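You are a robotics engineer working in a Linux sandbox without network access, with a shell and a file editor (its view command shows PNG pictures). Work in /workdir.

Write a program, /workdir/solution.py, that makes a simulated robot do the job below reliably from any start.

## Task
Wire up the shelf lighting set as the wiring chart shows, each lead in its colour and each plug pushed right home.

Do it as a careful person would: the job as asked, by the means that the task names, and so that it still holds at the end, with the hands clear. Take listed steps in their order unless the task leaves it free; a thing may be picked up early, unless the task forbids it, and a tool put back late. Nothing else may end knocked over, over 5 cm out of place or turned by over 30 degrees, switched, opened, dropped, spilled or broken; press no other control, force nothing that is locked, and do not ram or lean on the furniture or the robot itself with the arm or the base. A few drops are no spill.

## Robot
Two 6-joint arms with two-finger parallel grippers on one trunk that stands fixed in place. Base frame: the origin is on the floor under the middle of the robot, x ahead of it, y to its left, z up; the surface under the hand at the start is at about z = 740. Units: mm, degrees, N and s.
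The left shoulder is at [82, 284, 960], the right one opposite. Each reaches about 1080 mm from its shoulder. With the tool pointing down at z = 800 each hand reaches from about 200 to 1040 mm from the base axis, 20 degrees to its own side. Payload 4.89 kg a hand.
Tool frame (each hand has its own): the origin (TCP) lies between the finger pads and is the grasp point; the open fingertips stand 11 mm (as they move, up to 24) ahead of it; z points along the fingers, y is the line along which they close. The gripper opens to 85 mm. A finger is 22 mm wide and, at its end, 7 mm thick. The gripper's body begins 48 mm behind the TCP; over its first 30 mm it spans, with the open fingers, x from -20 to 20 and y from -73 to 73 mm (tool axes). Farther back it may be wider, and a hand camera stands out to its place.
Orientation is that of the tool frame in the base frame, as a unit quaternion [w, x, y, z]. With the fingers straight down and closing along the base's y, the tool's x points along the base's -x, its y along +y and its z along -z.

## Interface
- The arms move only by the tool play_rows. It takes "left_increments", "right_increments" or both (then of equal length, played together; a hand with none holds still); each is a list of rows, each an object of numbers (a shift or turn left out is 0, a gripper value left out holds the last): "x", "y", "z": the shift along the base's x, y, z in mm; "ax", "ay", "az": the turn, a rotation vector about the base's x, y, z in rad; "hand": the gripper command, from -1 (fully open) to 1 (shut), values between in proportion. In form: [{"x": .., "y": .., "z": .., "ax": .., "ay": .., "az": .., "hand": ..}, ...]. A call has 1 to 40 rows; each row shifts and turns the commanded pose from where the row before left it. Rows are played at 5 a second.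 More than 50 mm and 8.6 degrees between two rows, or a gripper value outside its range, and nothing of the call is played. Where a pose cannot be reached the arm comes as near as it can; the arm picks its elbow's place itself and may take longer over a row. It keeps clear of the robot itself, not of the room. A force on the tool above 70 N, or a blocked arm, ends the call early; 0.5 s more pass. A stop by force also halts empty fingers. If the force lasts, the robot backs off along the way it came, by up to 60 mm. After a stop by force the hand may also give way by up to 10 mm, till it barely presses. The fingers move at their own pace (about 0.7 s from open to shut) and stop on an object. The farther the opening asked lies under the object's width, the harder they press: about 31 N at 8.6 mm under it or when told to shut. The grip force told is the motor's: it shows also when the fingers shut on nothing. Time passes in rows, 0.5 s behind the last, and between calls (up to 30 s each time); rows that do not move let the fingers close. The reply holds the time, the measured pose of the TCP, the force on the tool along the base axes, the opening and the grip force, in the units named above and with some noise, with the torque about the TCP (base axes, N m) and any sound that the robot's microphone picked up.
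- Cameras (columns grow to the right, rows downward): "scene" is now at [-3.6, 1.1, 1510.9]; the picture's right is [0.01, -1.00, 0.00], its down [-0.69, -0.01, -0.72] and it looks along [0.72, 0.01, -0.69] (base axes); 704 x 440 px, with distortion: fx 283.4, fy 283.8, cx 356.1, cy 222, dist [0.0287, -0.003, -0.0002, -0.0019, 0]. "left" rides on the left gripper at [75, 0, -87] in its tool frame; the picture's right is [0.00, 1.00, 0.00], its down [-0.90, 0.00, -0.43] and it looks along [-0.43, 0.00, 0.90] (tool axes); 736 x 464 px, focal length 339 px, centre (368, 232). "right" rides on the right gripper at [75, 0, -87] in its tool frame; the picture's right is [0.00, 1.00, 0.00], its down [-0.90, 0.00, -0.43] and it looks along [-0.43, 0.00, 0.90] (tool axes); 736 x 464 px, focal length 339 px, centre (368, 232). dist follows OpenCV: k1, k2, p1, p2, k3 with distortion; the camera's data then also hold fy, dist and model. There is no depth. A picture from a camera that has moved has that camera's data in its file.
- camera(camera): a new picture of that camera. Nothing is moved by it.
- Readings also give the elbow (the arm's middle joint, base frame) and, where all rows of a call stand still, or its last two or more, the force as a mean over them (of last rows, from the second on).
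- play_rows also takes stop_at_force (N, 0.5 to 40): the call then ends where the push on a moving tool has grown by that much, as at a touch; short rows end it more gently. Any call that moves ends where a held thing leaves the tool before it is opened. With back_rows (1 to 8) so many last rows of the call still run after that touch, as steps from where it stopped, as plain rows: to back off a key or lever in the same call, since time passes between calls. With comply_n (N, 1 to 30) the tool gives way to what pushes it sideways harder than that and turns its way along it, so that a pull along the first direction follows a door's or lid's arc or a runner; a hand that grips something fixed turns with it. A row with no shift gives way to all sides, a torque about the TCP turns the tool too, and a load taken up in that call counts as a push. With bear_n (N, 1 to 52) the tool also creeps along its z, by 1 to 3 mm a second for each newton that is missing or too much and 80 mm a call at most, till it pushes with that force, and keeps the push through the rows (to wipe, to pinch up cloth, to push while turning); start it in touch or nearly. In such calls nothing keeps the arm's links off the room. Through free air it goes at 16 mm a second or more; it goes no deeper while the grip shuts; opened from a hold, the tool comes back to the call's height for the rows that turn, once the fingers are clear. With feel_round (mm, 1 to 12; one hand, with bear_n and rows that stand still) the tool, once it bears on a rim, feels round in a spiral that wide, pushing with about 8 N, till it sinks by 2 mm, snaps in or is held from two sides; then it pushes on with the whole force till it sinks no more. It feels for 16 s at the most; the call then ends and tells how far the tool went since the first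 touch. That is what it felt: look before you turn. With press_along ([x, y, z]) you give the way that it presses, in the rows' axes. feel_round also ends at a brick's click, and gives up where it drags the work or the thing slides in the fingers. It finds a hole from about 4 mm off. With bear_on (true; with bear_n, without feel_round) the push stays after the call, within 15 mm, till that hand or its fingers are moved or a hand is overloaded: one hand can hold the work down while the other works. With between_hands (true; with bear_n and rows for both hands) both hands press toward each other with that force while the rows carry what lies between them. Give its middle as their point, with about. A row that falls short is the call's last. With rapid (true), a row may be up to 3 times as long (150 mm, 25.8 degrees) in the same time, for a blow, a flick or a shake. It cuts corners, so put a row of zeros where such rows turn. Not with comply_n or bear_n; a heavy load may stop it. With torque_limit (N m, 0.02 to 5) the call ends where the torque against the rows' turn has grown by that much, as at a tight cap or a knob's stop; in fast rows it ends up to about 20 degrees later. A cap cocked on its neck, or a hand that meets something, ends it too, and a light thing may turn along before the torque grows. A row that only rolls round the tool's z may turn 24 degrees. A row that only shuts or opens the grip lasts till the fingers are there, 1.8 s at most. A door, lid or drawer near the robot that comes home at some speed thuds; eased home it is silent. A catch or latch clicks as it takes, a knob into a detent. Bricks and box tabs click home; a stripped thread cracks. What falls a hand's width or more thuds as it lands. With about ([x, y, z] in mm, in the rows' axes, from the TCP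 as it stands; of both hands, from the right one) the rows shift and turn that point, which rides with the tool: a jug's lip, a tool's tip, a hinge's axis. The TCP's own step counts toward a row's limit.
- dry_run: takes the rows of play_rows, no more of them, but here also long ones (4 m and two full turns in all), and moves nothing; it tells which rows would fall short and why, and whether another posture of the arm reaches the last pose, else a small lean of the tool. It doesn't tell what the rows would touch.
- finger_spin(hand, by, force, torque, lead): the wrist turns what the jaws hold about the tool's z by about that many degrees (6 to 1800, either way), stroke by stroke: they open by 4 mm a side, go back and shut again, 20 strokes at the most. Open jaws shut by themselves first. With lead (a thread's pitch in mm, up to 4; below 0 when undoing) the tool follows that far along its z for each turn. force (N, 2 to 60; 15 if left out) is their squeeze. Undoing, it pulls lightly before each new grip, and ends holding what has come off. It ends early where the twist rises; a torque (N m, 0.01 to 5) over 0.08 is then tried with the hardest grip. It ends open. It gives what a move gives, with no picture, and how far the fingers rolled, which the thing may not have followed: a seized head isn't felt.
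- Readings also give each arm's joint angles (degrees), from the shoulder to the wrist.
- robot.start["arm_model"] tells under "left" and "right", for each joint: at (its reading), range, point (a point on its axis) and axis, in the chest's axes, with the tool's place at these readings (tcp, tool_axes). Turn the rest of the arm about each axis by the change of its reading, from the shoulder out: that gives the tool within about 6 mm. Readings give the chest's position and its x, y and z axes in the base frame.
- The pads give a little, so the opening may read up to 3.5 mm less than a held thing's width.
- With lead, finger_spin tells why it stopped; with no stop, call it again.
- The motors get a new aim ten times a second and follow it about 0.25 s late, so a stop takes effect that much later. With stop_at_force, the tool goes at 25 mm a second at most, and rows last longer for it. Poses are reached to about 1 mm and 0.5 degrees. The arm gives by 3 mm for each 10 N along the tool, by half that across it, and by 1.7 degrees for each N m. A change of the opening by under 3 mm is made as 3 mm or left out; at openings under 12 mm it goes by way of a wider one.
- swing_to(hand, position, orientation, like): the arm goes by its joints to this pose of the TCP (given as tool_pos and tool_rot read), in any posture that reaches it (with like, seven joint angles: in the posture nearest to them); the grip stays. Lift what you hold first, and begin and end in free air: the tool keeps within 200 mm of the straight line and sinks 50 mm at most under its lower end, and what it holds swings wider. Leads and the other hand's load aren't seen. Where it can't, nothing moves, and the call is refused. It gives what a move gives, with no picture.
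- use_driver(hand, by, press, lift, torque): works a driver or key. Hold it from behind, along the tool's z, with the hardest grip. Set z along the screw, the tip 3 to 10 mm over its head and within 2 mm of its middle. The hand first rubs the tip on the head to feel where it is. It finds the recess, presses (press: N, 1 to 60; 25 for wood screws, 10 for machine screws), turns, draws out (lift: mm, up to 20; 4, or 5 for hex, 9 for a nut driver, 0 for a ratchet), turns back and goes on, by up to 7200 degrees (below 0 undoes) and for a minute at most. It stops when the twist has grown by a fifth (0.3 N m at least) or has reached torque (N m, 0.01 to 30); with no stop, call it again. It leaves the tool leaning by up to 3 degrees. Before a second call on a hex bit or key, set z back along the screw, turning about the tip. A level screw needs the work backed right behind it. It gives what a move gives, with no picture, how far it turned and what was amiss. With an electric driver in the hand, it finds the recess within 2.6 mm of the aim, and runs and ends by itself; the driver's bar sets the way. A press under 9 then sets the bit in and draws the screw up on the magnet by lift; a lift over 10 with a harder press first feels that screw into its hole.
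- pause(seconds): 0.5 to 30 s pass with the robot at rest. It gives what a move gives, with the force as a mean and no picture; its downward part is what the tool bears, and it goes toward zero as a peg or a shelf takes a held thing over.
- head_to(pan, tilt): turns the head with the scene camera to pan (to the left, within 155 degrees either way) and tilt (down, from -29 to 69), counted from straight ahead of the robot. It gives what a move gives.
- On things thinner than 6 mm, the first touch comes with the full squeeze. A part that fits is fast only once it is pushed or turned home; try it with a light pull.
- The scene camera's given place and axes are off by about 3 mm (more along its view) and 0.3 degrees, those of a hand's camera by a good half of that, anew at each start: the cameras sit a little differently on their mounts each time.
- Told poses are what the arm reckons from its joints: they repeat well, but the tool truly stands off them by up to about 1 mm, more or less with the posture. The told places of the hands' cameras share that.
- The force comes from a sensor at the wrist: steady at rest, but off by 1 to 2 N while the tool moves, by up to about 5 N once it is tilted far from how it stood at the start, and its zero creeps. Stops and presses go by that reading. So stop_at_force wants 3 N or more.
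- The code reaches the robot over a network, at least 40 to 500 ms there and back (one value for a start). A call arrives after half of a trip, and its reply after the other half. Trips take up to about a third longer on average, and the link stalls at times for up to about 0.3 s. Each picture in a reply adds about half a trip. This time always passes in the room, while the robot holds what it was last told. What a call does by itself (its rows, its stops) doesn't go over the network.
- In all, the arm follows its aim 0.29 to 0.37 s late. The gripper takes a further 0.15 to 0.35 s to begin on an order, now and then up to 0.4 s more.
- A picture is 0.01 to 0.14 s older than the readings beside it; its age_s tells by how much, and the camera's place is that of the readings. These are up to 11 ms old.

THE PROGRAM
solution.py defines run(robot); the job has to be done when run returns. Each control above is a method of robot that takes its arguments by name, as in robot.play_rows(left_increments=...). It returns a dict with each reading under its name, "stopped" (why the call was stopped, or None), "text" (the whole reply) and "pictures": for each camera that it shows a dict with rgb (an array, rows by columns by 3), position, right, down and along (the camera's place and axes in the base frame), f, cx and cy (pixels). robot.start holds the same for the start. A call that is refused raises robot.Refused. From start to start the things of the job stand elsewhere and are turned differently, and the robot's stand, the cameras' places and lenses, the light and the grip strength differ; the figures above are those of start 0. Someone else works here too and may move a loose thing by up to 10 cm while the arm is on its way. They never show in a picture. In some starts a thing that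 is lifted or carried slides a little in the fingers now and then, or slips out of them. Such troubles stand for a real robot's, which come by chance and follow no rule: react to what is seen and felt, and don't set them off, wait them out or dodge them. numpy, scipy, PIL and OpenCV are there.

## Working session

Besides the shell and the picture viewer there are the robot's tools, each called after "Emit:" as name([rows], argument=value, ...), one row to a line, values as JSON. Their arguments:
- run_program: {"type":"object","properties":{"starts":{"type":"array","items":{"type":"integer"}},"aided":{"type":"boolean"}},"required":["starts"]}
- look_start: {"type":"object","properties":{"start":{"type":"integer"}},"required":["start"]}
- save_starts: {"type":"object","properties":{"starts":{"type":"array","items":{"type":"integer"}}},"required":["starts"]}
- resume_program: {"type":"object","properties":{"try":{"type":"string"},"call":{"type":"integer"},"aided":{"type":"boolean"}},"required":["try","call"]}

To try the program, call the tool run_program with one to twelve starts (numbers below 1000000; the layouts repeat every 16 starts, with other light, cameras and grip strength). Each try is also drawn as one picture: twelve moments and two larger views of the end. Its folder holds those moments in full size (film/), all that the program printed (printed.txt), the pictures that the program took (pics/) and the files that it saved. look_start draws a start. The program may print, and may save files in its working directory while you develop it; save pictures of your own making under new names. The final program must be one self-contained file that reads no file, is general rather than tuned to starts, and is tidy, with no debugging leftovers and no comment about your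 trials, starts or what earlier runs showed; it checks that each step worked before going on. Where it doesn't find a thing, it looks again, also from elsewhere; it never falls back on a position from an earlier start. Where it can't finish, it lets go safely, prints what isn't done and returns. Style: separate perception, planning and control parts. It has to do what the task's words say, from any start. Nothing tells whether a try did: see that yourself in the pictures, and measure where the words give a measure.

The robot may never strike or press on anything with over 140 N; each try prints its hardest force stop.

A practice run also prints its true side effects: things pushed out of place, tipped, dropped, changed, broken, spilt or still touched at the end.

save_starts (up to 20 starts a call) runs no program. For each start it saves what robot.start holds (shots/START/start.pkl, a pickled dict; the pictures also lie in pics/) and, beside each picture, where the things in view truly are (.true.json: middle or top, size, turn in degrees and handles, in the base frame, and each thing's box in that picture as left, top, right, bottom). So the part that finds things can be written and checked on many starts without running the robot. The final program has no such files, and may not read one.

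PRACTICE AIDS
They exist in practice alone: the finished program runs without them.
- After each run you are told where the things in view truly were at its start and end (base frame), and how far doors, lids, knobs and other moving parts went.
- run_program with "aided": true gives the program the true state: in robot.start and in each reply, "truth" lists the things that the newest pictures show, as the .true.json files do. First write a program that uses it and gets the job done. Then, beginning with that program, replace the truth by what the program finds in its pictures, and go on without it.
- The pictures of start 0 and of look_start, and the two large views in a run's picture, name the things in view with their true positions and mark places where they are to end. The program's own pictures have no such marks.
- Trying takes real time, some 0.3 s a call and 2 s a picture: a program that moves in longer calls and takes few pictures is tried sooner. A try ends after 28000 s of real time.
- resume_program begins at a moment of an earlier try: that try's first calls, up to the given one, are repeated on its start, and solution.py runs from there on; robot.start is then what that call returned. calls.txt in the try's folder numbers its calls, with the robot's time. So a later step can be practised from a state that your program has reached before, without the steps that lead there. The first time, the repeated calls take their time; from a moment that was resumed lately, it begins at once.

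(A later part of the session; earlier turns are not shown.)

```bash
        log("socket", None if seen is None else seen - socket.point)
        aim = socket.point if seen is None else socket.point + ((seen - socket.point) @ row.leftward) * row.leftward
        for aside, up in self.SEARCH:
            rig.settle(hand, hold.at_socket(aim + aside * row.leftward + up * UP, row, -4))
            if self.push_home(hand, hold):
                self.let_go(hand)
                return None
            if rig.opening(hand) < BODY_WIDTH - 3:
                break
        self.carry(hand, rig.pose(hand).shifted(-15 * row.inward))
        return "the plug doesn't go into its socket"

    def push_home(self, hand, hold):
        """Pushes a plug straight ahead from just before a socket. If it snaps home the hand eases off,
        and if not it comes back."""
        rig, inward = self.rig, self.row.inward
        rest, length, sounds, travel = rig.force(hand), PIN_LENGTH[hold.colour], [], 0.0

        def advance(distance):
            nonlocal travel
            travel += distance
            sounds.append(str(rig.play({hand: shift_rows(distance * inward, 2.5) + [{}, {}]}).get("heard")))
            result = -self.row.gap(hold.plug_at(rig.pose(hand)).tip), (rest - rig.force(hand)) @ inward
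            log(" push", "%.1f: depth %.1f force %.1f" % (travel, *result), rig.force(hand) - rest, sounds[-1])
            return result

        depth, push = advance(9.0)
        if depth > 1.3:
            depth, push = advance(length - 2)
            for _ in range(6):
                snapped = any("snap" in sound for sound in sounds)
                wanted = self.HOME_PUSH if snapped else self.HARDEST_PUSH
                if push > wanted - 2 or depth > length + (2 if snapped else 5):
                    break
                depth, push = advance(float(np.clip((wanted - push) / self.STIFFNESS, 0.8, 2.5)))
            if any("snap" in sound for sound in sounds) or (length - 1.6 < depth < length + 0.5 and push > self.HOME_PUSH):
                advance(-max(push - 4, 0) / self.STIFFNESS)
                return True
        advance(-travel)
        return False

    def rake(self, hand, plug, pose):
        """Draws a plug away from the boxes under the fingertips."""
        rig = self.rig
        rig.bring(hand, pose.shifted(60 * UP), 8.0)
        if not rig.move(hand, pose.shifted(10 * UP), stride=10, stop_at_force=6)["stopped"]:
            rig.settle(hand, pose.shifted(10 * UP))
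            rig.move(hand, pose.shifted(-7 * UP), stride=1.5, stop_at_force=4)
        log("rake", pose.tilt, rig.point(hand) - pose.point)
        on_top = rig.point(hand)[2] < pose.point[2] + 6
        stroke = 14.0 if pose.tilt >= 0 else 60 - self.row.gap(plug.centre)
        rows = [{"z": -2.6}, {}] + shift_rows(-stroke * self.row.inward, 2.0) if on_top else []
        rig.play({hand: rows + shift_rows(32 * UP, 8.0)})
        if not on_top:
            raise Mishap("the fingers met something over the plug")

    def tow(self, colour, tow):
        """Pulls a plug into the open by its cord."""
        rig, hand = self.rig, tow.hand
        look = self.hover(hand, tow.pose, TOW_OPENING)
        offset = cord_offset(look, colour, tow.place, tow.pose.heading)
        log("cord", tow.place, tow.pose.heading, tow.pose.tilt, tow.last.point, "offset", offset, looks=[look], plug=Plug(colour, tow.place, tow.pose.heading))
        if offset is None:
            raise Mishap("the cord doesn't lie free where it was seen")
        pose = tow.pose.shifted(offset * direction(tow.pose.heading + 90))
        rig.move(hand, pose.shifted(-28 * pose.axes[:, 2]), pose.shifted(4 * UP), stride=5, stop_at_force=5)
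        rig.move(hand, pose.shifted(-3 * UP), stride=1.5, stop_at_force=3)
        touch = rig.point(hand)[2] - pose.point[2]
        rig.play({hand: [{"z": 0.8}, {"hand": 1.0}, {}]})
        log("cord grip", "touch %.1f" % touch, rig.opening(hand), rig.force(hand))
        if not 1.0 < rig.opening(hand) < 5.5:
            self.let_go(hand, TOW_OPENING)
            raise Mishap("the fingers didn't shut on the cord alone")
        reply = rig.move(hand, rig.pose(hand).shifted(12 * UP), pose.towards(tow.last, 0.25).shifted(30 * UP),
                         pose.towards(tow.last, 0.8).shifted(30 * UP), tow.last.shifted(9 * UP), stride=20, stop_at_force=self.CORD_PULL)
        log("towed", rig.point(hand), rig.opening(hand), reply.get("heard"), reply["stopped"])
        self.let_go(hand, TOW_OPENING)
        if reply["stopped"]:
            raise Mishap("the cord was caught or slipped")
E
python - <<'E'
p='/workdir/dev/src/50_rig.py';s=open(p).read()
s=s.replace("SAFE_Z = BENCH_Z + 125","SAFE_Z = BENCH_Z + 100")
s+='''
    def bring(self, hand, pose, opening):
        """Brings one empty hand to a pose, the other keeping out of its way."""
        other = other_hand(hand)
        if np.linalg.norm(self.point(other) - parking(other).point) > 20:
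            self.travel({other: parking(other)})
        self.travel({hand: pose}, opening)
'''
open(p,'w').write(s)
p='/workdir/dev/src/00_head.py';s=open(p).read()
s=s.replace("import dataclass, field","import dataclass, replace")
open(p,'w').write(s)
p='/workdir/dev/src/70_job.py';s=open(p).read()
a=s.index('    def survey(self)')
s=s[:a].replace("self.skills.bring","rig.bring").replace("        self.mishaps = []\n","        self.leads = []\n        self.tried = []\n        self.shunned = []\n").replace("MOST_STEPS = 40","MOST_STEPS = 45")+'''    def survey(self, shift):
        """Maps the bench and finds the leads that aren't finished."""
        views = []
        for poses in survey_poses(self.bench.row, shift):
            self.rig.travel(poses, FULL_OPENING)
            views += [self.rig.view(hand) for hand in HANDS]
        if self.bench.extent is None:
            self.bench.extent = BenchMap([Look(view, self.bench) for view in views], self.bench).bench_extent()
        bench_map = BenchMap([Look(view, self.bench) for view in views], self.bench)
        lost = [plug.socket.name for plug in self.seated if not bench_map.shows_seated(plug)]
        if lost:
            log("UNSEATED?", lost)
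        earlier, self.leads = self.leads, []
        for colour in COLOURS:
            pairs = [pair for pair in self.unfinished() if pair[0].colour == colour]
            started = [plug for plug in self.seated if any(plug.socket in pair for pair in pairs)]
            if pairs:
                self.leads += find_leads(bench_map, colour, len(pairs), started, self.seated, earlier)
        log("survey", [(lead.colour[0], len(lead.ends), round(min(lead.sureness, 99))) for lead in self.leads], bench_map=bench_map, leads=self.leads, job=self)
        return bench_map

    def unfinished(self):
        taken = {plug.socket for plug in self.seated}
        return [pair for pair in self.pairs if not set(pair) <= taken]

    def plug_in(self, bench_map, task):
        """Picks a plug up and plugs it in or, where no hand can do both, lays it nearer to its socket."""
        arms, skills, row = self.rig.arms, self.skills, self.bench.row
        choice = serving_hand(arms, task.plug, task.socket, self.bench) or serving_hand(arms, task.plug, None, self.bench)
        if choice is None or np.isinf(task.plug.doubt) or self.bench.margin(task.plug.centre) < 3:
            return False
        looker, poses = next(((hand, poses) for hand in (choice[0], other_hand(choice[0]))
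                              if (poses := close_up_poses(arms[hand], task.plug, self.bench))), (None, None))
        if poses is None:
            return False
        log("STEP plug", task.plug, task.socket.name)
        plug, things = skills.inspect(looker, poses, task.plug)
        direct = serving_hand(arms, plug, task.socket, self.bench)
        hand, tilt = direct or serving_hand(arms, plug, None, self.bench) or choice
        grasp = plug_grasp(plug, tilt, things, self.seated, self.bench)
        log("grasp", hand, tilt, grasp)
        if grasp is None:
            raise Mishap("there is no room for the fingers")
        hold = skills.pick(hand, plug, grasp)
        trouble = None
        if direct:
            via = drawing_out(arms[hand], hold, bench_map, task, self.seated)
            if via is not None:
                log("draw out", via)
                skills.carry_over(hand, hold, via.centre, via.heading)
            trouble = skills.plug_in(hand, hold, task.socket)
            if trouble is None:
                self.seated.append(seated_plug(task.socket, row))
                task.lead.ends[task.lead.ends.index(task.plug)] = self.seated[-1]
                return True
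        near = plug.centre if trouble == "the cord is caught" else task.socket.point - 130 * row.inward
        place = resting_place(arms, hand, bench_map, task, near) or plug
        log("put down", place)
        skills.put_down(hand, hold, place)
        task.lead.ends[task.lead.ends.index(task.plug)] = place
        if trouble:
            raise Mishap(trouble)
        return True

    def rake(self, bench_map, task):
        if np.isinf(task.plug.doubt) or self.bench.row.gap(task.plug.centre) > 52:
            return False
        plan = rake_plan(self.rig.arms, task.plug, self.seated, self.bench)
        if plan is not None:
            log("STEP rake", task.plug)
            self.skills.rake(plan[0], task.plug, plan[1])
        return plan is not None

    def tow(self, bench_map, task):
        plan = tow_plan(self.rig.arms, bench_map, task, self.seated, self.shunned[-4:])
        if plan is not None:
            log("STEP tow", task.plug)
            self.shunned.append(plan.place)
            self.skills.tow(task.lead.colour, plan)
        return plan is not None

    def take_step(self, bench_map):
        """Does the most promising thing, preferring what hasn't been tried where a plug now lies."""
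        steps = []
        for task in open_tasks(bench_map, self.leads, self.pairs, self.seated):
            for way, effort in ((self.plug_in, 0), (self.rake, 10), (self.tow, 160)):
                tries = sum(name == way.__name__ and np.linalg.norm(place - task.plug.centre) < 5 for name, place in self.tried)
                steps.append((task.rank + effort + 330 * tries, way, task))
        for _, way, task in sorted(steps, key=lambda step: step[0]):
            try:
                if not way(bench_map, task):
                    continue
            except Mishap as mishap:
                log("MISHAP", mishap)
            self.tried.append((way.__name__, task.plug.centre))
            return True
        return False

    def run(self):
        self.find_set()
        self.work()

    def work(self):
        idle = 0
        for _ in range(self.MOST_STEPS):
            bench_map = self.survey(np.array([0.0, 45.0 * idle * (-1) ** idle, 0.0]))
            if not self.unfinished() or idle > 2:
                break
            idle = 0 if self.take_step(bench_map) else idle + 1
        self.rig.travel({hand: parking(hand) for hand in HANDS})
        print("seated", len(self.seated))


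def run(robot):
    Job(robot).run()
'''
s=s.replace("        self.tried = []\n","        self.tried = []\n")
open(p,'w').write(s)
E
./build.sh; cat > t12.py <<'E'
# offline: planners on saved surveys
from cv import *
import time
for run,k in (('010_7',68),('010_7',83),('010_8',68),('010_0',61),('010_13',79),('010_7',54)):
    try: d=ld(run,k)
    except IndexError: continue
    if 'job' not in d: print('skip',run,k);continue
    J=d['job'];b=J['bench'];st=pickle.load(open('/workdir/shots/%s/start.pkl'%run.split('_')[1],'rb'));arms={h:sol.Kinematics(st,h) for h in sol.HANDS}
    m=sol.BenchMap([sol.Look(v,b) for v in d['views']],b);taken={p.socket for p in J['seated']};leads=[]
    for c in sol.COLOURS:
        P=[p for p in J['pairs'] if p[0].colour==c and not set(p)<=taken]
        if P: leads+=sol.find_leads(m,c,len(P),[p for p in J['seated'] if any(p.socket in q for q in P)],J['seated'],[])
    for t in sol.open_tasks(m,leads,J['pairs'],J['seated']):
        t0=time.time();w=sol.tow_plan(arms,m,t,J['seated'],[]);t1=time.time();sh=sol.serving_hand(arms,t.plug,t.socket,b)
        hold=sol.Hold.of(t.plug,sol.tips_pose(t.plug.along(8),t.plug.heading,13,743))
        via=sol.drawing_out(arms[sh[0] if sh else 'left'],hold,m,t,J['seated']);rp=sol.resting_place(arms,'left',m,t,t.socket.point-130*b.row.inward)
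        print(run,k,t.plug.colour,t.plug.centre,t.socket.name,round(t.rank),sh,'tow',w and (w.hand,w.place[:2],w.last.point[:2]),'%.1f'%(t1-t0),'via',via and via.centre[:2],'rest',rp and rp.centre[:2],sol.close_up_poses(arms['left'],t.plug,b) is not None,sol.close_up_poses(arms['right'],t.plug,b) is not None)
E
python t12.py | sed 's/array//g'
```

```text
010_7 68 red [ 697.2 -237.4  746.5] the controller's red socket 286 ('right', 13) tow ('right', ([ 687.2, -197.1]), ([ 678.2, -156.6])) 0.1 via None rest [753.   91.4] False True
010_7 68 red [646.2 281.6 746.5] the other red socket 263 ('left', 13) tow ('left', ([648. , 242.7]), ([653.4, 201.5])) 0.1 via [697.2 533. ] rest [764.6 324.2] True False
010_7 68 yellow [ 741.2 -172.4  746.5] the controller's yellow socket 279 ('right', 13) tow ('right', ([728.7, -32. ]), ([722.4, 111.4])) 0.0 via None rest [753.1  20.9] False True
010_7 68 yellow [716.2 349.6 746.5] the other yellow socket 205 ('left', 13) tow ('left', ([718. , 308.1]), ([720.5, 266.7])) 0.1 via [741.2 533. ] rest [764.7 234.4] True False
010_7 68 white [812.2  10.6 746.5] channel 3 -752 ('right', 13) tow ('right', ([ 786. , -162.8]), ([ 756.1, -333.7])) 0.0 via None rest [ 645.3 -119. ] True False
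010_7 83 red [ 697.2 -237.4  746.5] the controller's red socket 287 ('right', 13) tow ('right', ([ 687.2, -197.1]), ([ 678.2, -156.6])) 0.1 via None rest [753.   55.4] False True
010_7 83 red [646.2 281.6 746.5] the other red socket 258 ('left', 13) tow ('left', ([649.5, 236.7]), ([654.7, 195.6])) 0.0 via [697.2 533. ] rest [764.6 324.2] True False
010_7 83 yellow [ 741.2 -174.4  746.5] the controller's yellow socket -706 ('right', 13) tow ('right', ([722.6, -28.4]), ([686.2, 116.6])) 0.1 via None rest [753.1  20.9] False True
010_7 83 white [812.2  12.6 746.5] channel 3 -752 ('right', 13) tow ('right', ([ 786.6, -162.4]), ([ 760.8, -340.1])) 0.0 via None rest [ 645.3 -119. ] True False
010_8 68 red [781.4 -67.3 746.5] the controller's red socket 270 ('left', 13) tow ('left', ([784.6, 160.8]), ([763.5, 387.3])) 0.0 via None rest [777.6 166.3] False True
010_8 68 red [767.4 449.7 746.5] the other red socket 232 ('left', 13) tow ('left', ([767.4, 408.2]), ([767.4, 366.7])) 0.0 via [765.4 686.2] rest [765.8 423.5] True False
010_8 68 yellow [ 748.8 -178.3  746.5] the controller's yellow socket 413 ('left', 13) tow ('left', ([742.4, 125.5]), ([676.3, 423.8])) 0.0 via None rest [741.5 119.3] False True
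010_8 68 yellow [753.4 344.7 746.5] the other yellow socket 212 ('left', 13) tow ('left', ([741. , 131.4]), ([791.3, -78.2])) 0.0 via [748.8 676.2] rest [789.7 334.2] True False
010_8 68 blue [ 700.4 -126.3  746.5] the controller's blue socket -705 ('left', 13) tow ('right', ([700.5, -10.5]), ([685.4, 148.2])) 0.0 via None rest [729.5  84.3] False True
010_8 68 white [769.4 112.7 746.5] channel 3 -715 ('left', 13) tow ('right', ([ 767.9, -131.8]), ([ 711.6, -513.1])) 0.0 via None rest [717.4 -43.5] True False
010_0 61 red [657.7 -60.  746.5] the controller's red socket 297 ('left', 13) tow ('right', ([656.6, -18.5]), ([654.8,  22.9])) 0.1 via None rest [765.8 154.1] True True
010_0 61 red [654.7 459.  746.5] the other red socket 256 ('left', 13) tow ('left', ([655.4, 416.9]), ([658.6, 375.6])) 0.1 via [695.7 631. ] rest [766.  423.5] True False
010_0 61 yellow [ 882.7 -218.   746.5] the controller's yellow socket 275 None tow None 0.3 via None rest [765.7 119. ] False True
010_0 61 yellow [834.7 300.  746.5] the other yellow socket 205 ('left', 13) tow None 0.1 via [765.7 641. ] rest [765.9 334.1] True False
010_0 61 white [838.7 116.  746.5] channel 4 -749 ('left', 13) tow ('left', ([780.9,  40. ]), ([673.5, -98.8])) 0.0 via None rest [729.6 -53.9] True False
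010_0 61 white [ 800.7 -248.   746.5] light C 41 ('right', 13) tow ('right', ([ 812.8, -171.7]), ([804.9, -94.6])) 0.0 via [ 765.7 -553. ] rest [ 741.4 -264.8] False True
010_0 61 white [844.7 272.  746.5] channel 1 96 ('left', 13) tow ('right', ([831.2, -35.4]), ([ 706.7, -410.6])) 0.0 via None rest [789.7  96.9] True False
010_13 79 red [722.1 164.7 746.5] the controller's red socket 306 ('left', 13) tow ('left', ([666.6, 286.8]), ([656.6, 423.9])) 0.0 via None rest [766.6 356.2] True True
010_13 79 red [658.1 671.7 746.5] the other red socket 256 ('left', 13) tow ('left', ([659.2, 631.8]), ([662. , 590.4])) 0.1 via [722.1 842.6] rest [743.5 626. ] True False
010_13 79 yellow [865.1 158.7 746.5] the controller's yellow socket 249 ('left', 30) tow ('left', ([803.4, 451.5]), ([724.3, 746.6])) 0.0 via None rest [766.4 333.1] False False
010_13 79 yellow [768.1 662.7 746.5] the other yellow socket 197 ('left', 13) tow ('left', ([774.8, 622.6]), ([782.7, 581.9])) 0.0 via [766.1 832.6] rest [767.2 534.7] True False
010_13 79 white [762.1  13.7 746.5] light C -774 ('right', 13) tow ('left', ([771.1,  84.7]), ([779.4, 155.7])) 0.0 via None rest [765.1 -53.5] True True
010_7 54 red [ 696.2 -237.4  746.5] the controller's red socket 298 ('right', 13) tow ('right', ([676.7, -95.8]), ([674.6,  47.7])) 0.0 via None rest [765.   55.4] False True
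010_7 54 red [646.2 281.6 746.5] the other red socket 258 ('left', 13) tow ('left', ([649.9, 237.1]), ([655.8, 196. ])) 0.1 via [696.2 498. ] rest [764.6 324.2] True False
010_7 54 yellow [ 741.2 -172.4  746.5] the controller's yellow socket 280 ('right', 13) tow ('right', ([732.8, -59.4]), ([717.,  53.])) 0.1 via None rest [765.1  20.9] False True
010_7 54 yellow [717.2 349.6 746.5] the other yellow socket 207 ('left', 13) tow ('left', ([720. , 310.3]), ([725.5, 269.2])) 0.1 via [741.2 498. ] rest [764.7 234.4] True False
010_7 54 blue [ 851.2 -321.4  746.5] the controller's blue socket 208 ('right', 25) tow ('right', ([ 845.8, -280.3]), ([ 798.7, -164.1])) 0.0 via None rest [765.1 -14.2] False True
010_7 54 blue [799.2 195.6 746.5] the other blue socket 160 ('left', 13) tow ('left', ([801.7, 150.7]), ([801.3, 109.2])) 0.0 via [765.2 568. ] rest [764.9 145.3] True False
010_7 54 white [812.2  14.6 746.5] channel 3 -746 ('right', 13) tow ('right', ([ 787. , -159.7]), ([ 762.3, -337.4])) 0.0 via None rest [705.3 -71. ] True False
```

```bash
cd /workdir/dev && cat build.sh && wc -l src/*.py && cat src/00_head.py src/10_geometry.py src/20_setup_vision.py
```

```text
#!/bin/bash
cd /workdir/dev; (cat src/00_head.py; echo "from dbg import log"; cat src/[1-9]*.py) > sol.py
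cat > ../solution.py <<'F'
import sys; sys.path.insert(0,'/workdir/dev')
import sol,dbg
def run(robot): sol.run(dbg.Counted(robot))
F
   43 src/00_head.py
  170 src/10_geometry.py
  273 src/20_setup_vision.py
  566 src/30_lead_vision.py
  331 src/40_planning.py
  115 src/50_rig.py
  209 src/60_skills.py
  150 src/70_job.py
 1857 total
"""Wires up the shelf lighting set as its wiring chart shows.

Parts: geometry, perception (pictures -> sockets, chart, plugs, leads), planning (what to do
next, with which hand and grip), control (guarded motions and skills) and the job itself.
Lengths are in mm and angles in degrees, in the base frame, unless a name says otherwise.
"""
import itertools
import math
from dataclasses import dataclass, replace

import cv2
import numpy as np
from scipy import ndimage
from scipy.optimize import least_squares, linear_sum_assignment
from scipy.spatial.transform import Rotation

cv2.setNumThreads(1)

HANDS = ("left", "right")
COLOURS = ("red", "yellow", "blue", "white")
LETTERS = "ABCD"
UP = np.array([0.0, 0.0, 1.0])

# The robot
BENCH_Z = 740.0
CAMERA_MOUNT = np.array([75.0, 0.0, -87.0])
FULL_OPENING = 85.0
PAD_HALF_WIDTH = 11.0
PAD_THICKNESS = 7.0
TIP_OPEN = 11.0                 # fingertips ahead of the TCP, jaws wide open
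TIP_SHUT = 24.0                 # the same with the jaws nearly shut

# The lighting set
BODY_LENGTH = 27.0
BODY_WIDTH = 13.0
BOOT_LENGTH = 10.0
PIN_LENGTH = {"red": 9.0, "yellow": 14.0, "blue": 14.0, "white": 9.0}
PIN_RADIUS = {"red": 2.75, "yellow": 1.75, "blue": 1.75, "white": 2.75}
CORD_LENGTH = 477.0
CORD_RADIUS = 2.0
RING_RADIUS = 7.5
SOCKET_HEIGHT = 23.8
BOX_HEIGHT = 62.0


# ======================================================================================
# Geometry
# ======================================================================================

def direction(heading):
    """Level unit vector at this angle from the base's x."""
    angle = math.radians(heading)
    return np.array([math.cos(angle), math.sin(angle), 0.0])


def heading_of(vector):
    return math.degrees(math.atan2(vector[1], vector[0]))


def wrap(angle):
    return (angle + 180.0) % 360.0 - 180.0


def frame(heading, pitch=0.0, roll=0.0):
    """Axes (forward, left, up) of something turned to a heading, nose raised by pitch."""
    return Rotation.from_euler("ZYX", [heading, -pitch, roll], degrees=True).as_matrix()


def tool_axes(heading, tilt):
    """Tool pointing down and leaning forward by tilt, camera behind, jaws closing sideways."""
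    return frame(heading, tilt) @ np.diag([-1.0, 1.0, -1.0])


def grid(xs, ys):
    return np.stack(np.meshgrid(xs, ys, indexing="ij"), -1)


def sample(image, uv, outside=0):
    """Bilinear samples of an image at (column, row) positions of any shape."""
    flat = np.asarray(uv, np.float32).reshape(-1, 2)
    count = len(flat)
    padded = np.zeros((-(-count // 1024) * 1024, 2), np.float32)
    padded[:count] = flat
    values = cv2.remap(image, padded.reshape(-1, 1024, 2), None, cv2.INTER_LINEAR,
                       borderValue=(outside,) * 4)
    return values.reshape(len(padded), -1)[:count].reshape(np.shape(uv)[:-1] + image.shape[2:])


@dataclass
class Pose:
    """A TCP position with the tool's heading and forward tilt."""
    point: np.ndarray
    heading: float
    tilt: float

    @property
    def axes(self):
        return tool_axes(self.heading, self.tilt)

    def shifted(self, shift):
        return Pose(self.point + shift, self.heading, self.tilt)

    def at_height(self, z):
        return Pose(np.array([self.point[0], self.point[1], z]), self.heading, self.tilt)

    def towards(self, other, share):
        return Pose(self.point + share * (other.point - self.point),
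                    self.heading + share * (other.heading - self.heading), self.tilt + share * (other.tilt - self.tilt))

    @staticmethod
    def for_camera(place, heading, tilt):
        return Pose(np.asarray(place, float) - tool_axes(heading, tilt) @ CAMERA_MOUNT, heading, tilt)


class View:
    """A hand camera's picture with its pinhole model and the tool pose it was taken from."""

    def __init__(self, picture, tool_point, tool_rotation, opening, mount, mount_axes):
        self.rgb = np.ascontiguousarray(picture["rgb"])
        self.focal = float(picture["f"])
        self.centre = np.array([picture["cx"], picture["cy"]], float) - 0.5
        if picture.get("dist") is not None:
            lens = np.array([[self.focal, 0, self.centre[0]],
                             [0, picture.get("fy", self.focal), self.centre[1]], [0, 0, 1]])
            square = lens.copy()
            square[1, 1] = self.focal
            self.rgb = cv2.undistort(self.rgb, lens, np.array(picture["dist"], float), None, square)
        self.tool_point, self.tool_rotation, self.opening = tool_point, tool_rotation, opening
        self.axes = tool_rotation @ mount_axes
        self.place = self.from_tool(mount)

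    def depth(self, points):
        return (points - self.place) @ self.axes[:, 2]

    def project(self, points):
        local = (points - self.place) @ self.axes
        return self.centre + self.focal * local[..., :2] / np.maximum(local[..., 2:], 1.0)

    def rays(self, uv):
        flat = (np.asarray(uv, float) - self.centre) / self.focal
        return flat @ self.axes[:, :2].T + self.axes[:, 2]

    def on_plane(self, uv, point, normal):
        rays = self.rays(uv)
        return self.place + rays * (((point - self.place) @ normal) / (rays @ normal))[..., None]

    def from_tool(self, points):
        return self.tool_point + points @ self.tool_rotation.T

    def to_tool(self, points):
        return (points - self.tool_point) @ self.tool_rotation

    def gripper_mask(self):
        """True where the hand's own fingers and links fill the picture."""
        mask = np.zeros(self.rgb.shape[:2], np.uint8)
        half = self.opening / 2
        tip = TIP_OPEN + (TIP_SHUT - TIP_OPEN) * math.sqrt(max(0.0, 1 - (half / 42.5) ** 2))
        for side in (-1, 1):
            parts = ([(x, y, z) for x in (-12, 12) for y in (half - 1, half + 15)
                      for z in (tip + 1.5, tip - 40)],
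                     [(x, y, z) for x in (-20, 20) for y, z in
                      ((half - 1, tip - 38), (half + 32, tip - 30), (75, -55), (10, -55))])
            for corners in parts:
                uv = self.project(self.from_tool(np.array(corners, float) * [1, side, 1]))
                cv2.fillConvexPoly(mask, cv2.convexHull(uv.round().astype(np.int32)), 1)
        mask[-25:] = 1
        return mask > 0


class Kinematics:
    """One arm's chain, for telling beforehand whether poses are in reach."""
    JOINTS = [0, 1, 3, 4, 5, 6]
    LIMIT_MARGIN = 4.0
    LEAST_ELBOW_BEND = 22.0

    def __init__(self, start, hand):
        model = start["arm_model"][hand]
        chest = np.array(start["chest axes"], float).T
        origin = np.array(start["chest position"], float)
        self.rest = np.radians(np.array(model["at"], float)[self.JOINTS])
        limits = np.array(model["range"], float)[self.JOINTS] + [self.LIMIT_MARGIN, -self.LIMIT_MARGIN]
        limits[2, 0] = self.LEAST_ELBOW_BEND
        self.limits = np.radians(limits)
        self.points = np.array(model["point"], float)[self.JOINTS] @ chest.T + origin
        axes = np.array(model["axis"], float)[self.JOINTS] @ chest.T
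        self.axes = axes / np.linalg.norm(axes, axis=1, keepdims=True)
        self.tcp = chest @ np.array(model["tcp"], float) + origin
        self.tool = chest @ np.array(model["tool_axes"], float).T

    def forward(self, angles):
        rotation, shift, points, axes = np.eye(3), np.zeros(3), [], []
        for point, axis, turn in zip(self.points, self.axes, angles - self.rest):
            points.append(rotation @ point + shift)
            axes.append(rotation @ axis)
            step = cv2.Rodrigues(axis * turn)[0]
            shift = shift + rotation @ (point - step @ point)
            rotation = rotation @ step
        return rotation @ self.tcp + shift, rotation @ self.tool, np.array(points), np.array(axes)

    def reaches(self, pose):
        """Whether the arm gets there in its usual posture, well within its joints' ranges."""
        angles, goal = self.rest.copy(), pose.axes
        angles[5] += math.radians(pose.heading) * self.axes[5, 2]
        for _ in range(25):
            tcp, rotation, points, axes = self.forward(angles)
            error = np.r_[pose.point - tcp, 300 * cv2.Rodrigues(goal @ rotation.T)[0].ravel()]
            if np.linalg.norm(error) < 1.0:
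                return bool(np.all((angles >= self.limits[:, 0]) & (angles <= self.limits[:, 1])))
            jacobian = np.vstack([np.cross(axes, tcp - points).T, 300 * axes.T])
            step = np.linalg.solve(jacobian.T @ jacobian + 25 * np.eye(6), jacobian.T @ error)
            angles = angles + step * min(1.0, 0.4 / np.abs(step).max())
            angles[2] = max(angles[2], 0.15)
        return False


# ======================================================================================
# Perception: the hand cameras' mounts, the sockets and the chart
# ======================================================================================

PAD_OUTLINE = (9.6, 10.2, 6.4)      # x and z of a pad's rounded corner, and its plate's thickness


def true_mount(views):
    """Where a camera really sits (tool axes), from the outline of the open fingers."""
    view, edges, outward = views[0], [], []
    half, side_x = view.opening / 2, PAD_HALF_WIDTH
    corner_x, corner_z, plate = PAD_OUTLINE
    for side in (-1, 1):
        for first, last, count, normal in (
                ((corner_x, half + 1.5, corner_z), (corner_x, half + 5, corner_z), 10, (0, 0, 1)),
                ((5, half, TIP_OPEN), (-5, half, TIP_OPEN), 8, (0, -1, 0)),
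                ((-side_x, half, TIP_OPEN - 8), (-side_x, half, TIP_OPEN - 30), 10, (0, -1, 0)),
                ((side_x, half + plate, TIP_OPEN - 4), (side_x, half + plate, TIP_OPEN - 9), 6, (0, 1, 0))):
            edges.append(np.linspace(first, last, count) * [1, side, 1])
            outward.append(np.tile(np.array(normal) * [1, side, 1], (count, 1)))
    edges, outward = view.from_tool(np.vstack(edges)), np.vstack(outward) @ view.tool_rotation.T
    brightness = np.mean([np.sqrt(v.rgb.max(-1).astype(np.float32)) for v in views], axis=0)
    brightness = cv2.GaussianBlur(brightness, (0, 0), 0.7)
    error = np.zeros(3)
    for step, count in ((0.5, 12), (0.1, 6)):
        steps = np.arange(-count, count + 1) * step
        errors = error + np.stack(np.meshgrid(steps, steps, steps), -1).reshape(-1, 3)
        moved = edges - (errors @ view.tool_rotation.T)[:, None]
        contrast = (sample(brightness, view.project(moved + 0.45 * outward))
                    - sample(brightness, view.project(moved - 0.45 * outward)))
        error = errors[(contrast.mean(1) - 0.002 * (errors ** 2).sum(1)).argmax()]
    return view.to_tool(view.place) + error


@dataclass(eq=False)
class Socket:
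    point: np.ndarray
    colour: str
    on_controller: bool
    glyph: np.ndarray = None        # the letter printed over it, if any
    name: str = ""


@dataclass
class Row:
    """The boxes' front faces: a point on them and the way that plugs go in."""
    middle: np.ndarray
    heading: float
    sockets: list

    @property
    def inward(self):
        return direction(self.heading)

    @property
    def leftward(self):
        return direction(self.heading + 90)

    def gap(self, points):
        """How far points lie in front of the faces."""
        return (self.middle - points) @ self.inward


def face_picture(view, point, leftward, half_width, below, above, step):
    """The upright plane through a point, seen square on; also each pixel's place."""
    offsets = grid(np.arange(above, -below - 1e-6, -step), np.arange(half_width, -half_width - 1e-6, -step))
    places = point + offsets[..., :1] * UP + offsets[..., 1:] * leftward
    return sample(view.rgb, view.project(places)).astype(np.float32), places


def ring_response(picture, step):
    """How well each pixel of a square-on picture does as the middle of a socket's ring and hole."""
    logs = cv2.GaussianBlur(np.log(picture + 12), (0, 0), 0.6 / step)
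    gx, gy = cv2.Sobel(logs, -1, 1, 0) / (8 * step), cv2.Sobel(logs, -1, 0, 1) / (8 * step)
    energy = (gx ** 2 + gy ** 2).mean(-1) + 0.025 ** 2
    cos2, sin2 = (gx ** 2 - gy ** 2).mean(-1) / energy, (2 * gx * gy).mean(-1) / energy
    reach = math.ceil(10 / step)
    dy, dx = np.mgrid[-reach:reach + 1, -reach:reach + 1] * step
    radius, angle = np.hypot(dx, dy), np.arctan2(dy, dx)

    def mean_over(image, weight, factor=1.0):
        return cv2.filter2D(image, -1, (weight * factor / weight.sum()).astype(np.float32))

    def roundness(weight):
        return np.maximum(mean_over(cos2, weight, np.cos(2 * angle)) + mean_over(sin2, weight, np.sin(2 * angle)), 0)

    rim, hole = np.exp(-0.5 * ((radius - RING_RADIUS) / 0.6) ** 2), np.exp(-0.5 * ((radius - 3.0) / 0.7) ** 2)
    quarters = np.array([roundness(rim * np.maximum(np.cos(angle - turn), 0) ** 4)
                         for turn in np.arange(4) * math.pi / 2])
    bright = logs.max(-1)
    ring = 1.0 * (np.abs(radius - 5.5) < 0.7)
    level = mean_over(bright, ring)
    spread = np.sqrt(np.maximum(mean_over(bright ** 2, ring) - level ** 2, 0))
    dark_hole = np.clip((level - mean_over(bright, 1.0 * (radius < 1.3))) / 0.2, 0.3, 1)
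    return np.sqrt((quarters.min(0) + quarters.mean(0)) / 2 * roundness(hole)) * dark_hole / (1 + (spread / 0.2) ** 2)


def peak_offset(values):
    """Where between three samples their parabola peaks."""
    bend = values[0] - 2 * values[1] + values[2]
    return 0.0 if bend >= 0 else float(np.clip(0.5 * (values[0] - values[2]) / bend, -0.5, 0.5))


def ring_peaks(picture, places, step, least):
    """(response, place) of the rings in a square-on picture."""
    response = ring_response(picture, step)
    peaks = (response == ndimage.maximum_filter(response, round(16 / step))) & (response > least)
    found = []
    for i, j in np.argwhere(peaks[1:-1, 1:-1]) + 1:
        place = (places[i, j] + peak_offset(response[i - 1:i + 2, j]) * (places[i + 1, j] - places[i, j])
                 + peak_offset(response[i, j - 1:j + 2]) * (places[i, j + 1] - places[i, j]))
        found.append((float(response[i, j]), place))
    return found


def rings_in_view(view, socket_z):
    """Sockets that a picture shows, as (response, place), trying several distances to the faces."""
    leftward, step, best = np.array([0.0, 1.0, 0.0]), 0.6, []
    for distance in (110, 135, 160, 185, 215, 250):
        point = np.array([view.place[0] + distance, view.place[1], socket_z])
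        picture, places = face_picture(view, point, leftward, 1.15 * distance, 24, 24, step)
        rings = ring_peaks(picture, places, step, 0.55)
        if sum(r for r, _ in rings) > sum(r for r, _ in best):
            best = rings
    return [(r, view.on_plane(view.project(p), socket_z * UP, UP)) for r, p in best]


def socket_from(view, point, leftward):
    """Reads a socket's colour, the shade of its box and the letter over it."""
    step = 0.4
    picture, places = face_picture(view, point, leftward, 14, 12, 26, step)
    radius = np.linalg.norm(places - point, axis=-1)
    ring = np.median(picture[(radius > 4.8) & (radius < 6.5)], axis=0) + 4
    face = np.median(picture[(radius > 9) & (radius < 12) & (places[..., 2] < point[2] + 5)], axis=0) + 4
    red, blue = math.log(ring[0] / ring[1]), math.log(ring[2] / ring[1])
    colour = "red" if red > 0.5 else "yellow" if blue < -0.65 else "blue" if blue - red > 0.5 else "white"
    grey = picture.mean(-1)[:round(18 / step)]
    letters = glyphs(1 - grey / np.maximum(np.percentile(grey, 85, axis=1, keepdims=True), 1), 8 / step, 17 / step)
    glyph = min(letters, key=lambda g: abs(g[0][0] - grey.shape[1] / 2))[1] if letters else None
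    return Socket(point, colour, bool(face.mean() < 55 and face.max() < 0.75 * ring.max()), glyph)


def find_row(views, bench_z):
    """All sockets that the pictures show, from left to right, or None."""
    socket_z = bench_z + SOCKET_HEIGHT
    seen = [(response, place, view) for view in views for response, place in rings_in_view(view, socket_z)]
    if len(seen) < 4:
        return None
    places = np.array([place for _, place, _ in seen])
    lines = [np.polyfit([a[1], b[1]], [a[0], b[0]], 1) for a, b in itertools.combinations(places, 2)
             if abs(a[1] - b[1]) > 100]
    if not lines:
        return None
    inside = max((np.abs(np.polyval(line, places[:, 1]) - places[:, 0]) < 5 for line in lines), key=np.sum)
    line = np.polyfit(places[inside, 1], places[inside, 0], 1)
    row = Row(places[inside].mean(0), -math.degrees(math.atan(line[0])), [])
    seen = [(view.on_plane(view.project(place), row.middle, row.inward), view)
            for (_, place, view), keep in zip(seen, inside) if keep]
    for place, view in sorted(seen, key=lambda s: abs(s[0][1] - s[1].place[1])):
        if all(np.linalg.norm(place - socket.point) > 15 for socket in row.sockets):
            socket = socket_from(view, place, row.leftward)
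            socket.point = np.array([place[0], place[1], socket_z])
            row.sockets.append(socket)
    row.sockets.sort(key=lambda socket: -socket.point[1])
    row.middle = (row.sockets[0].point + row.sockets[-1].point) / 2
    return row


def socket_in_view(view, expected, row):
    """Where a picture shows the socket on its face, near the expected place, or None."""
    step = 0.35
    picture, places = face_picture(view, expected, row.leftward, 18, 18, 18, step)
    rings = [r for r in ring_peaks(picture, places, step, 0.45) if np.linalg.norm(r[1] - expected) < 6]
    return max(rings, key=lambda ring: ring[0])[1] if rings else None


GLYPH_SIZE = 24


def normal_glyph(ink):
    glyph = cv2.GaussianBlur(cv2.resize(ink, (GLYPH_SIZE, GLYPH_SIZE), interpolation=cv2.INTER_AREA), (0, 0), 1.3)
    glyph = glyph - glyph.mean()
    return glyph / (np.linalg.norm(glyph) + 1e-9)


def glyphs(ink, lowest, highest):
    """(middle, normalised picture) of each blot of ink that is as high as a letter."""
    _, labels, boxes, middles = cv2.connectedComponentsWithStats((ink > 0.55 * np.percentile(ink, 98)).astype(np.uint8))
    return [(middles[k], normal_glyph((ink * (labels == k))[y:y + h, x:x + w].astype(np.float32)))
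            for k, (x, y, w, h, _) in enumerate(boxes) if k and lowest <= h <= highest and 0.5 * h <= w <= 1.4 * h]


def drawn_letters():
    """Plain sans-serif A, B, C and D."""
    def arc(x, y, rx, ry, first, last):
        angles = np.radians(np.linspace(first, last, 20))
        return list(zip(x + rx * np.cos(angles), y + ry * np.sin(angles)))

    strokes = {"A": [[(8, 96), (50, 4), (92, 96)], [(24, 68), (76, 68)]],
               "B": [[(10, 7)] + arc(58, 28, 26, 21, -90, 90) + [(10, 49)],
                     [(10, 7), (10, 93)] + arc(60, 71, 30, 22, 90, -90)],
               "C": [arc(52, 50, 43, 43, 35, 325)],
               "D": [[(10, 7), (10, 93)] + arc(42, 50, 48, 43, 90, -90) + [(10, 7)]]}
    letters = []
    for letter in LETTERS:
        canvas = np.zeros((100, 100), np.uint8)
        cv2.polylines(canvas, [np.array(s).round().astype(np.int32) for s in strokes[letter]], False, 1, 15)
        letters.append(normal_glyph(canvas.astype(np.float32)))
    return letters


def read_letters(found):
    """The order of A to D that fits these glyphs best, or None where they don't fit."""
    if len(found) != len(LETTERS) or any(glyph is None for glyph in found):
        return None
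    fit = np.array([[float((glyph * letter).sum()) for letter in drawn_letters()] for glyph in found])
    rows, columns = linear_sum_assignment(-fit)
    if fit[rows, columns].min() < 0.55 or (fit.argmax(1) != columns).sum() > 1:
        return None
    return [LETTERS[k] for k in columns]


def chart_bars(view):
    """The coloured lines of the chart from top to bottom: (colour, left end, right end), in an
    upright copy of the picture, which is returned too."""
    picture = np.ascontiguousarray(view.rgb[::-1, ::-1])
    logs = np.log(cv2.GaussianBlur(picture.astype(np.float32), (0, 0), 0.8) + 8)
    paper = cv2.morphologyEx(logs, cv2.MORPH_CLOSE, np.ones((21, 1), np.uint8))
    tint = logs - paper
    red, blue = tint[..., 0] - tint[..., 1], tint[..., 2] - tint[..., 1]
    masks = {"red": (red > 0.45) & (blue > -0.3), "yellow": (blue < -0.4) & (red < 0.45), "blue": blue - red > 0.45}
    options = []
    for colour, mask in masks.items():
        mask = cv2.morphologyEx(mask.astype(np.uint8), cv2.MORPH_CLOSE, np.ones((3, 5), np.uint8))
        _, labels, boxes, _ = cv2.connectedComponentsWithStats(mask)
        bars = []
        for k, (x, _, w, _, area) in enumerate(boxes):
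            if k and w > 60 and area < 0.1 * w * w:
                rows, columns = np.nonzero(labels == k)
                line = np.polyfit(columns, rows, 1)
                bars.append((colour, np.array([x, np.polyval(line, x)]), np.array([x + w, np.polyval(line, x + w)])))
        options.append(bars)
    for bars in itertools.product(*options):
        bars = sorted(bars, key=lambda bar: bar[2][1])
        length = np.linalg.norm(bars[1][2] - bars[1][1])
        steps = np.diff([np.r_[bar[1], bar[2]] for bar in bars], axis=0)
        if np.abs(steps[1] - steps[0]).max() < 0.05 * length and 0.1 * length < steps[0, 3] < 0.35 * length:
            return bars, picture
    return None, picture


def read_chart(view):
    """The lights' letters for channels 1 to 4, or None where the picture doesn't show them well."""
    bars, picture = chart_bars(view)
    if bars is None:
        return None
    grey = picture.astype(np.float32).mean(-1)
    start, down, across = bars[2][2], bars[2][2] - bars[1][2], bars[2][2] - bars[2][1]
    found = []
    for _ in LETTERS:
        start = start + down
        offsets = grid(np.linspace(-0.6, 0.6, 60), np.linspace(0.04, 0.85, 200))
        cell = sample(grey, start + offsets[..., :1] * down + offsets[..., 1:] * across, 255)
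        ink = 1 - cell / cv2.morphologyEx(cell, cv2.MORPH_CLOSE, np.ones((15, 15), np.uint8)).clip(1)
        word = sorted((g for g in glyphs(ink, 15, 32) if abs(g[0][1] - 30) < 15), key=lambda g: g[0][0])
        if len(word) < 3 or word[-1][0][0] < 115:
            return None
        found.append(word[-1][1])
        miss = (word[-1][0][1] - 29.5) / 50
        start, down = start + miss * down, down * (1 + 0.5 * miss)
    return read_letters(found)
```

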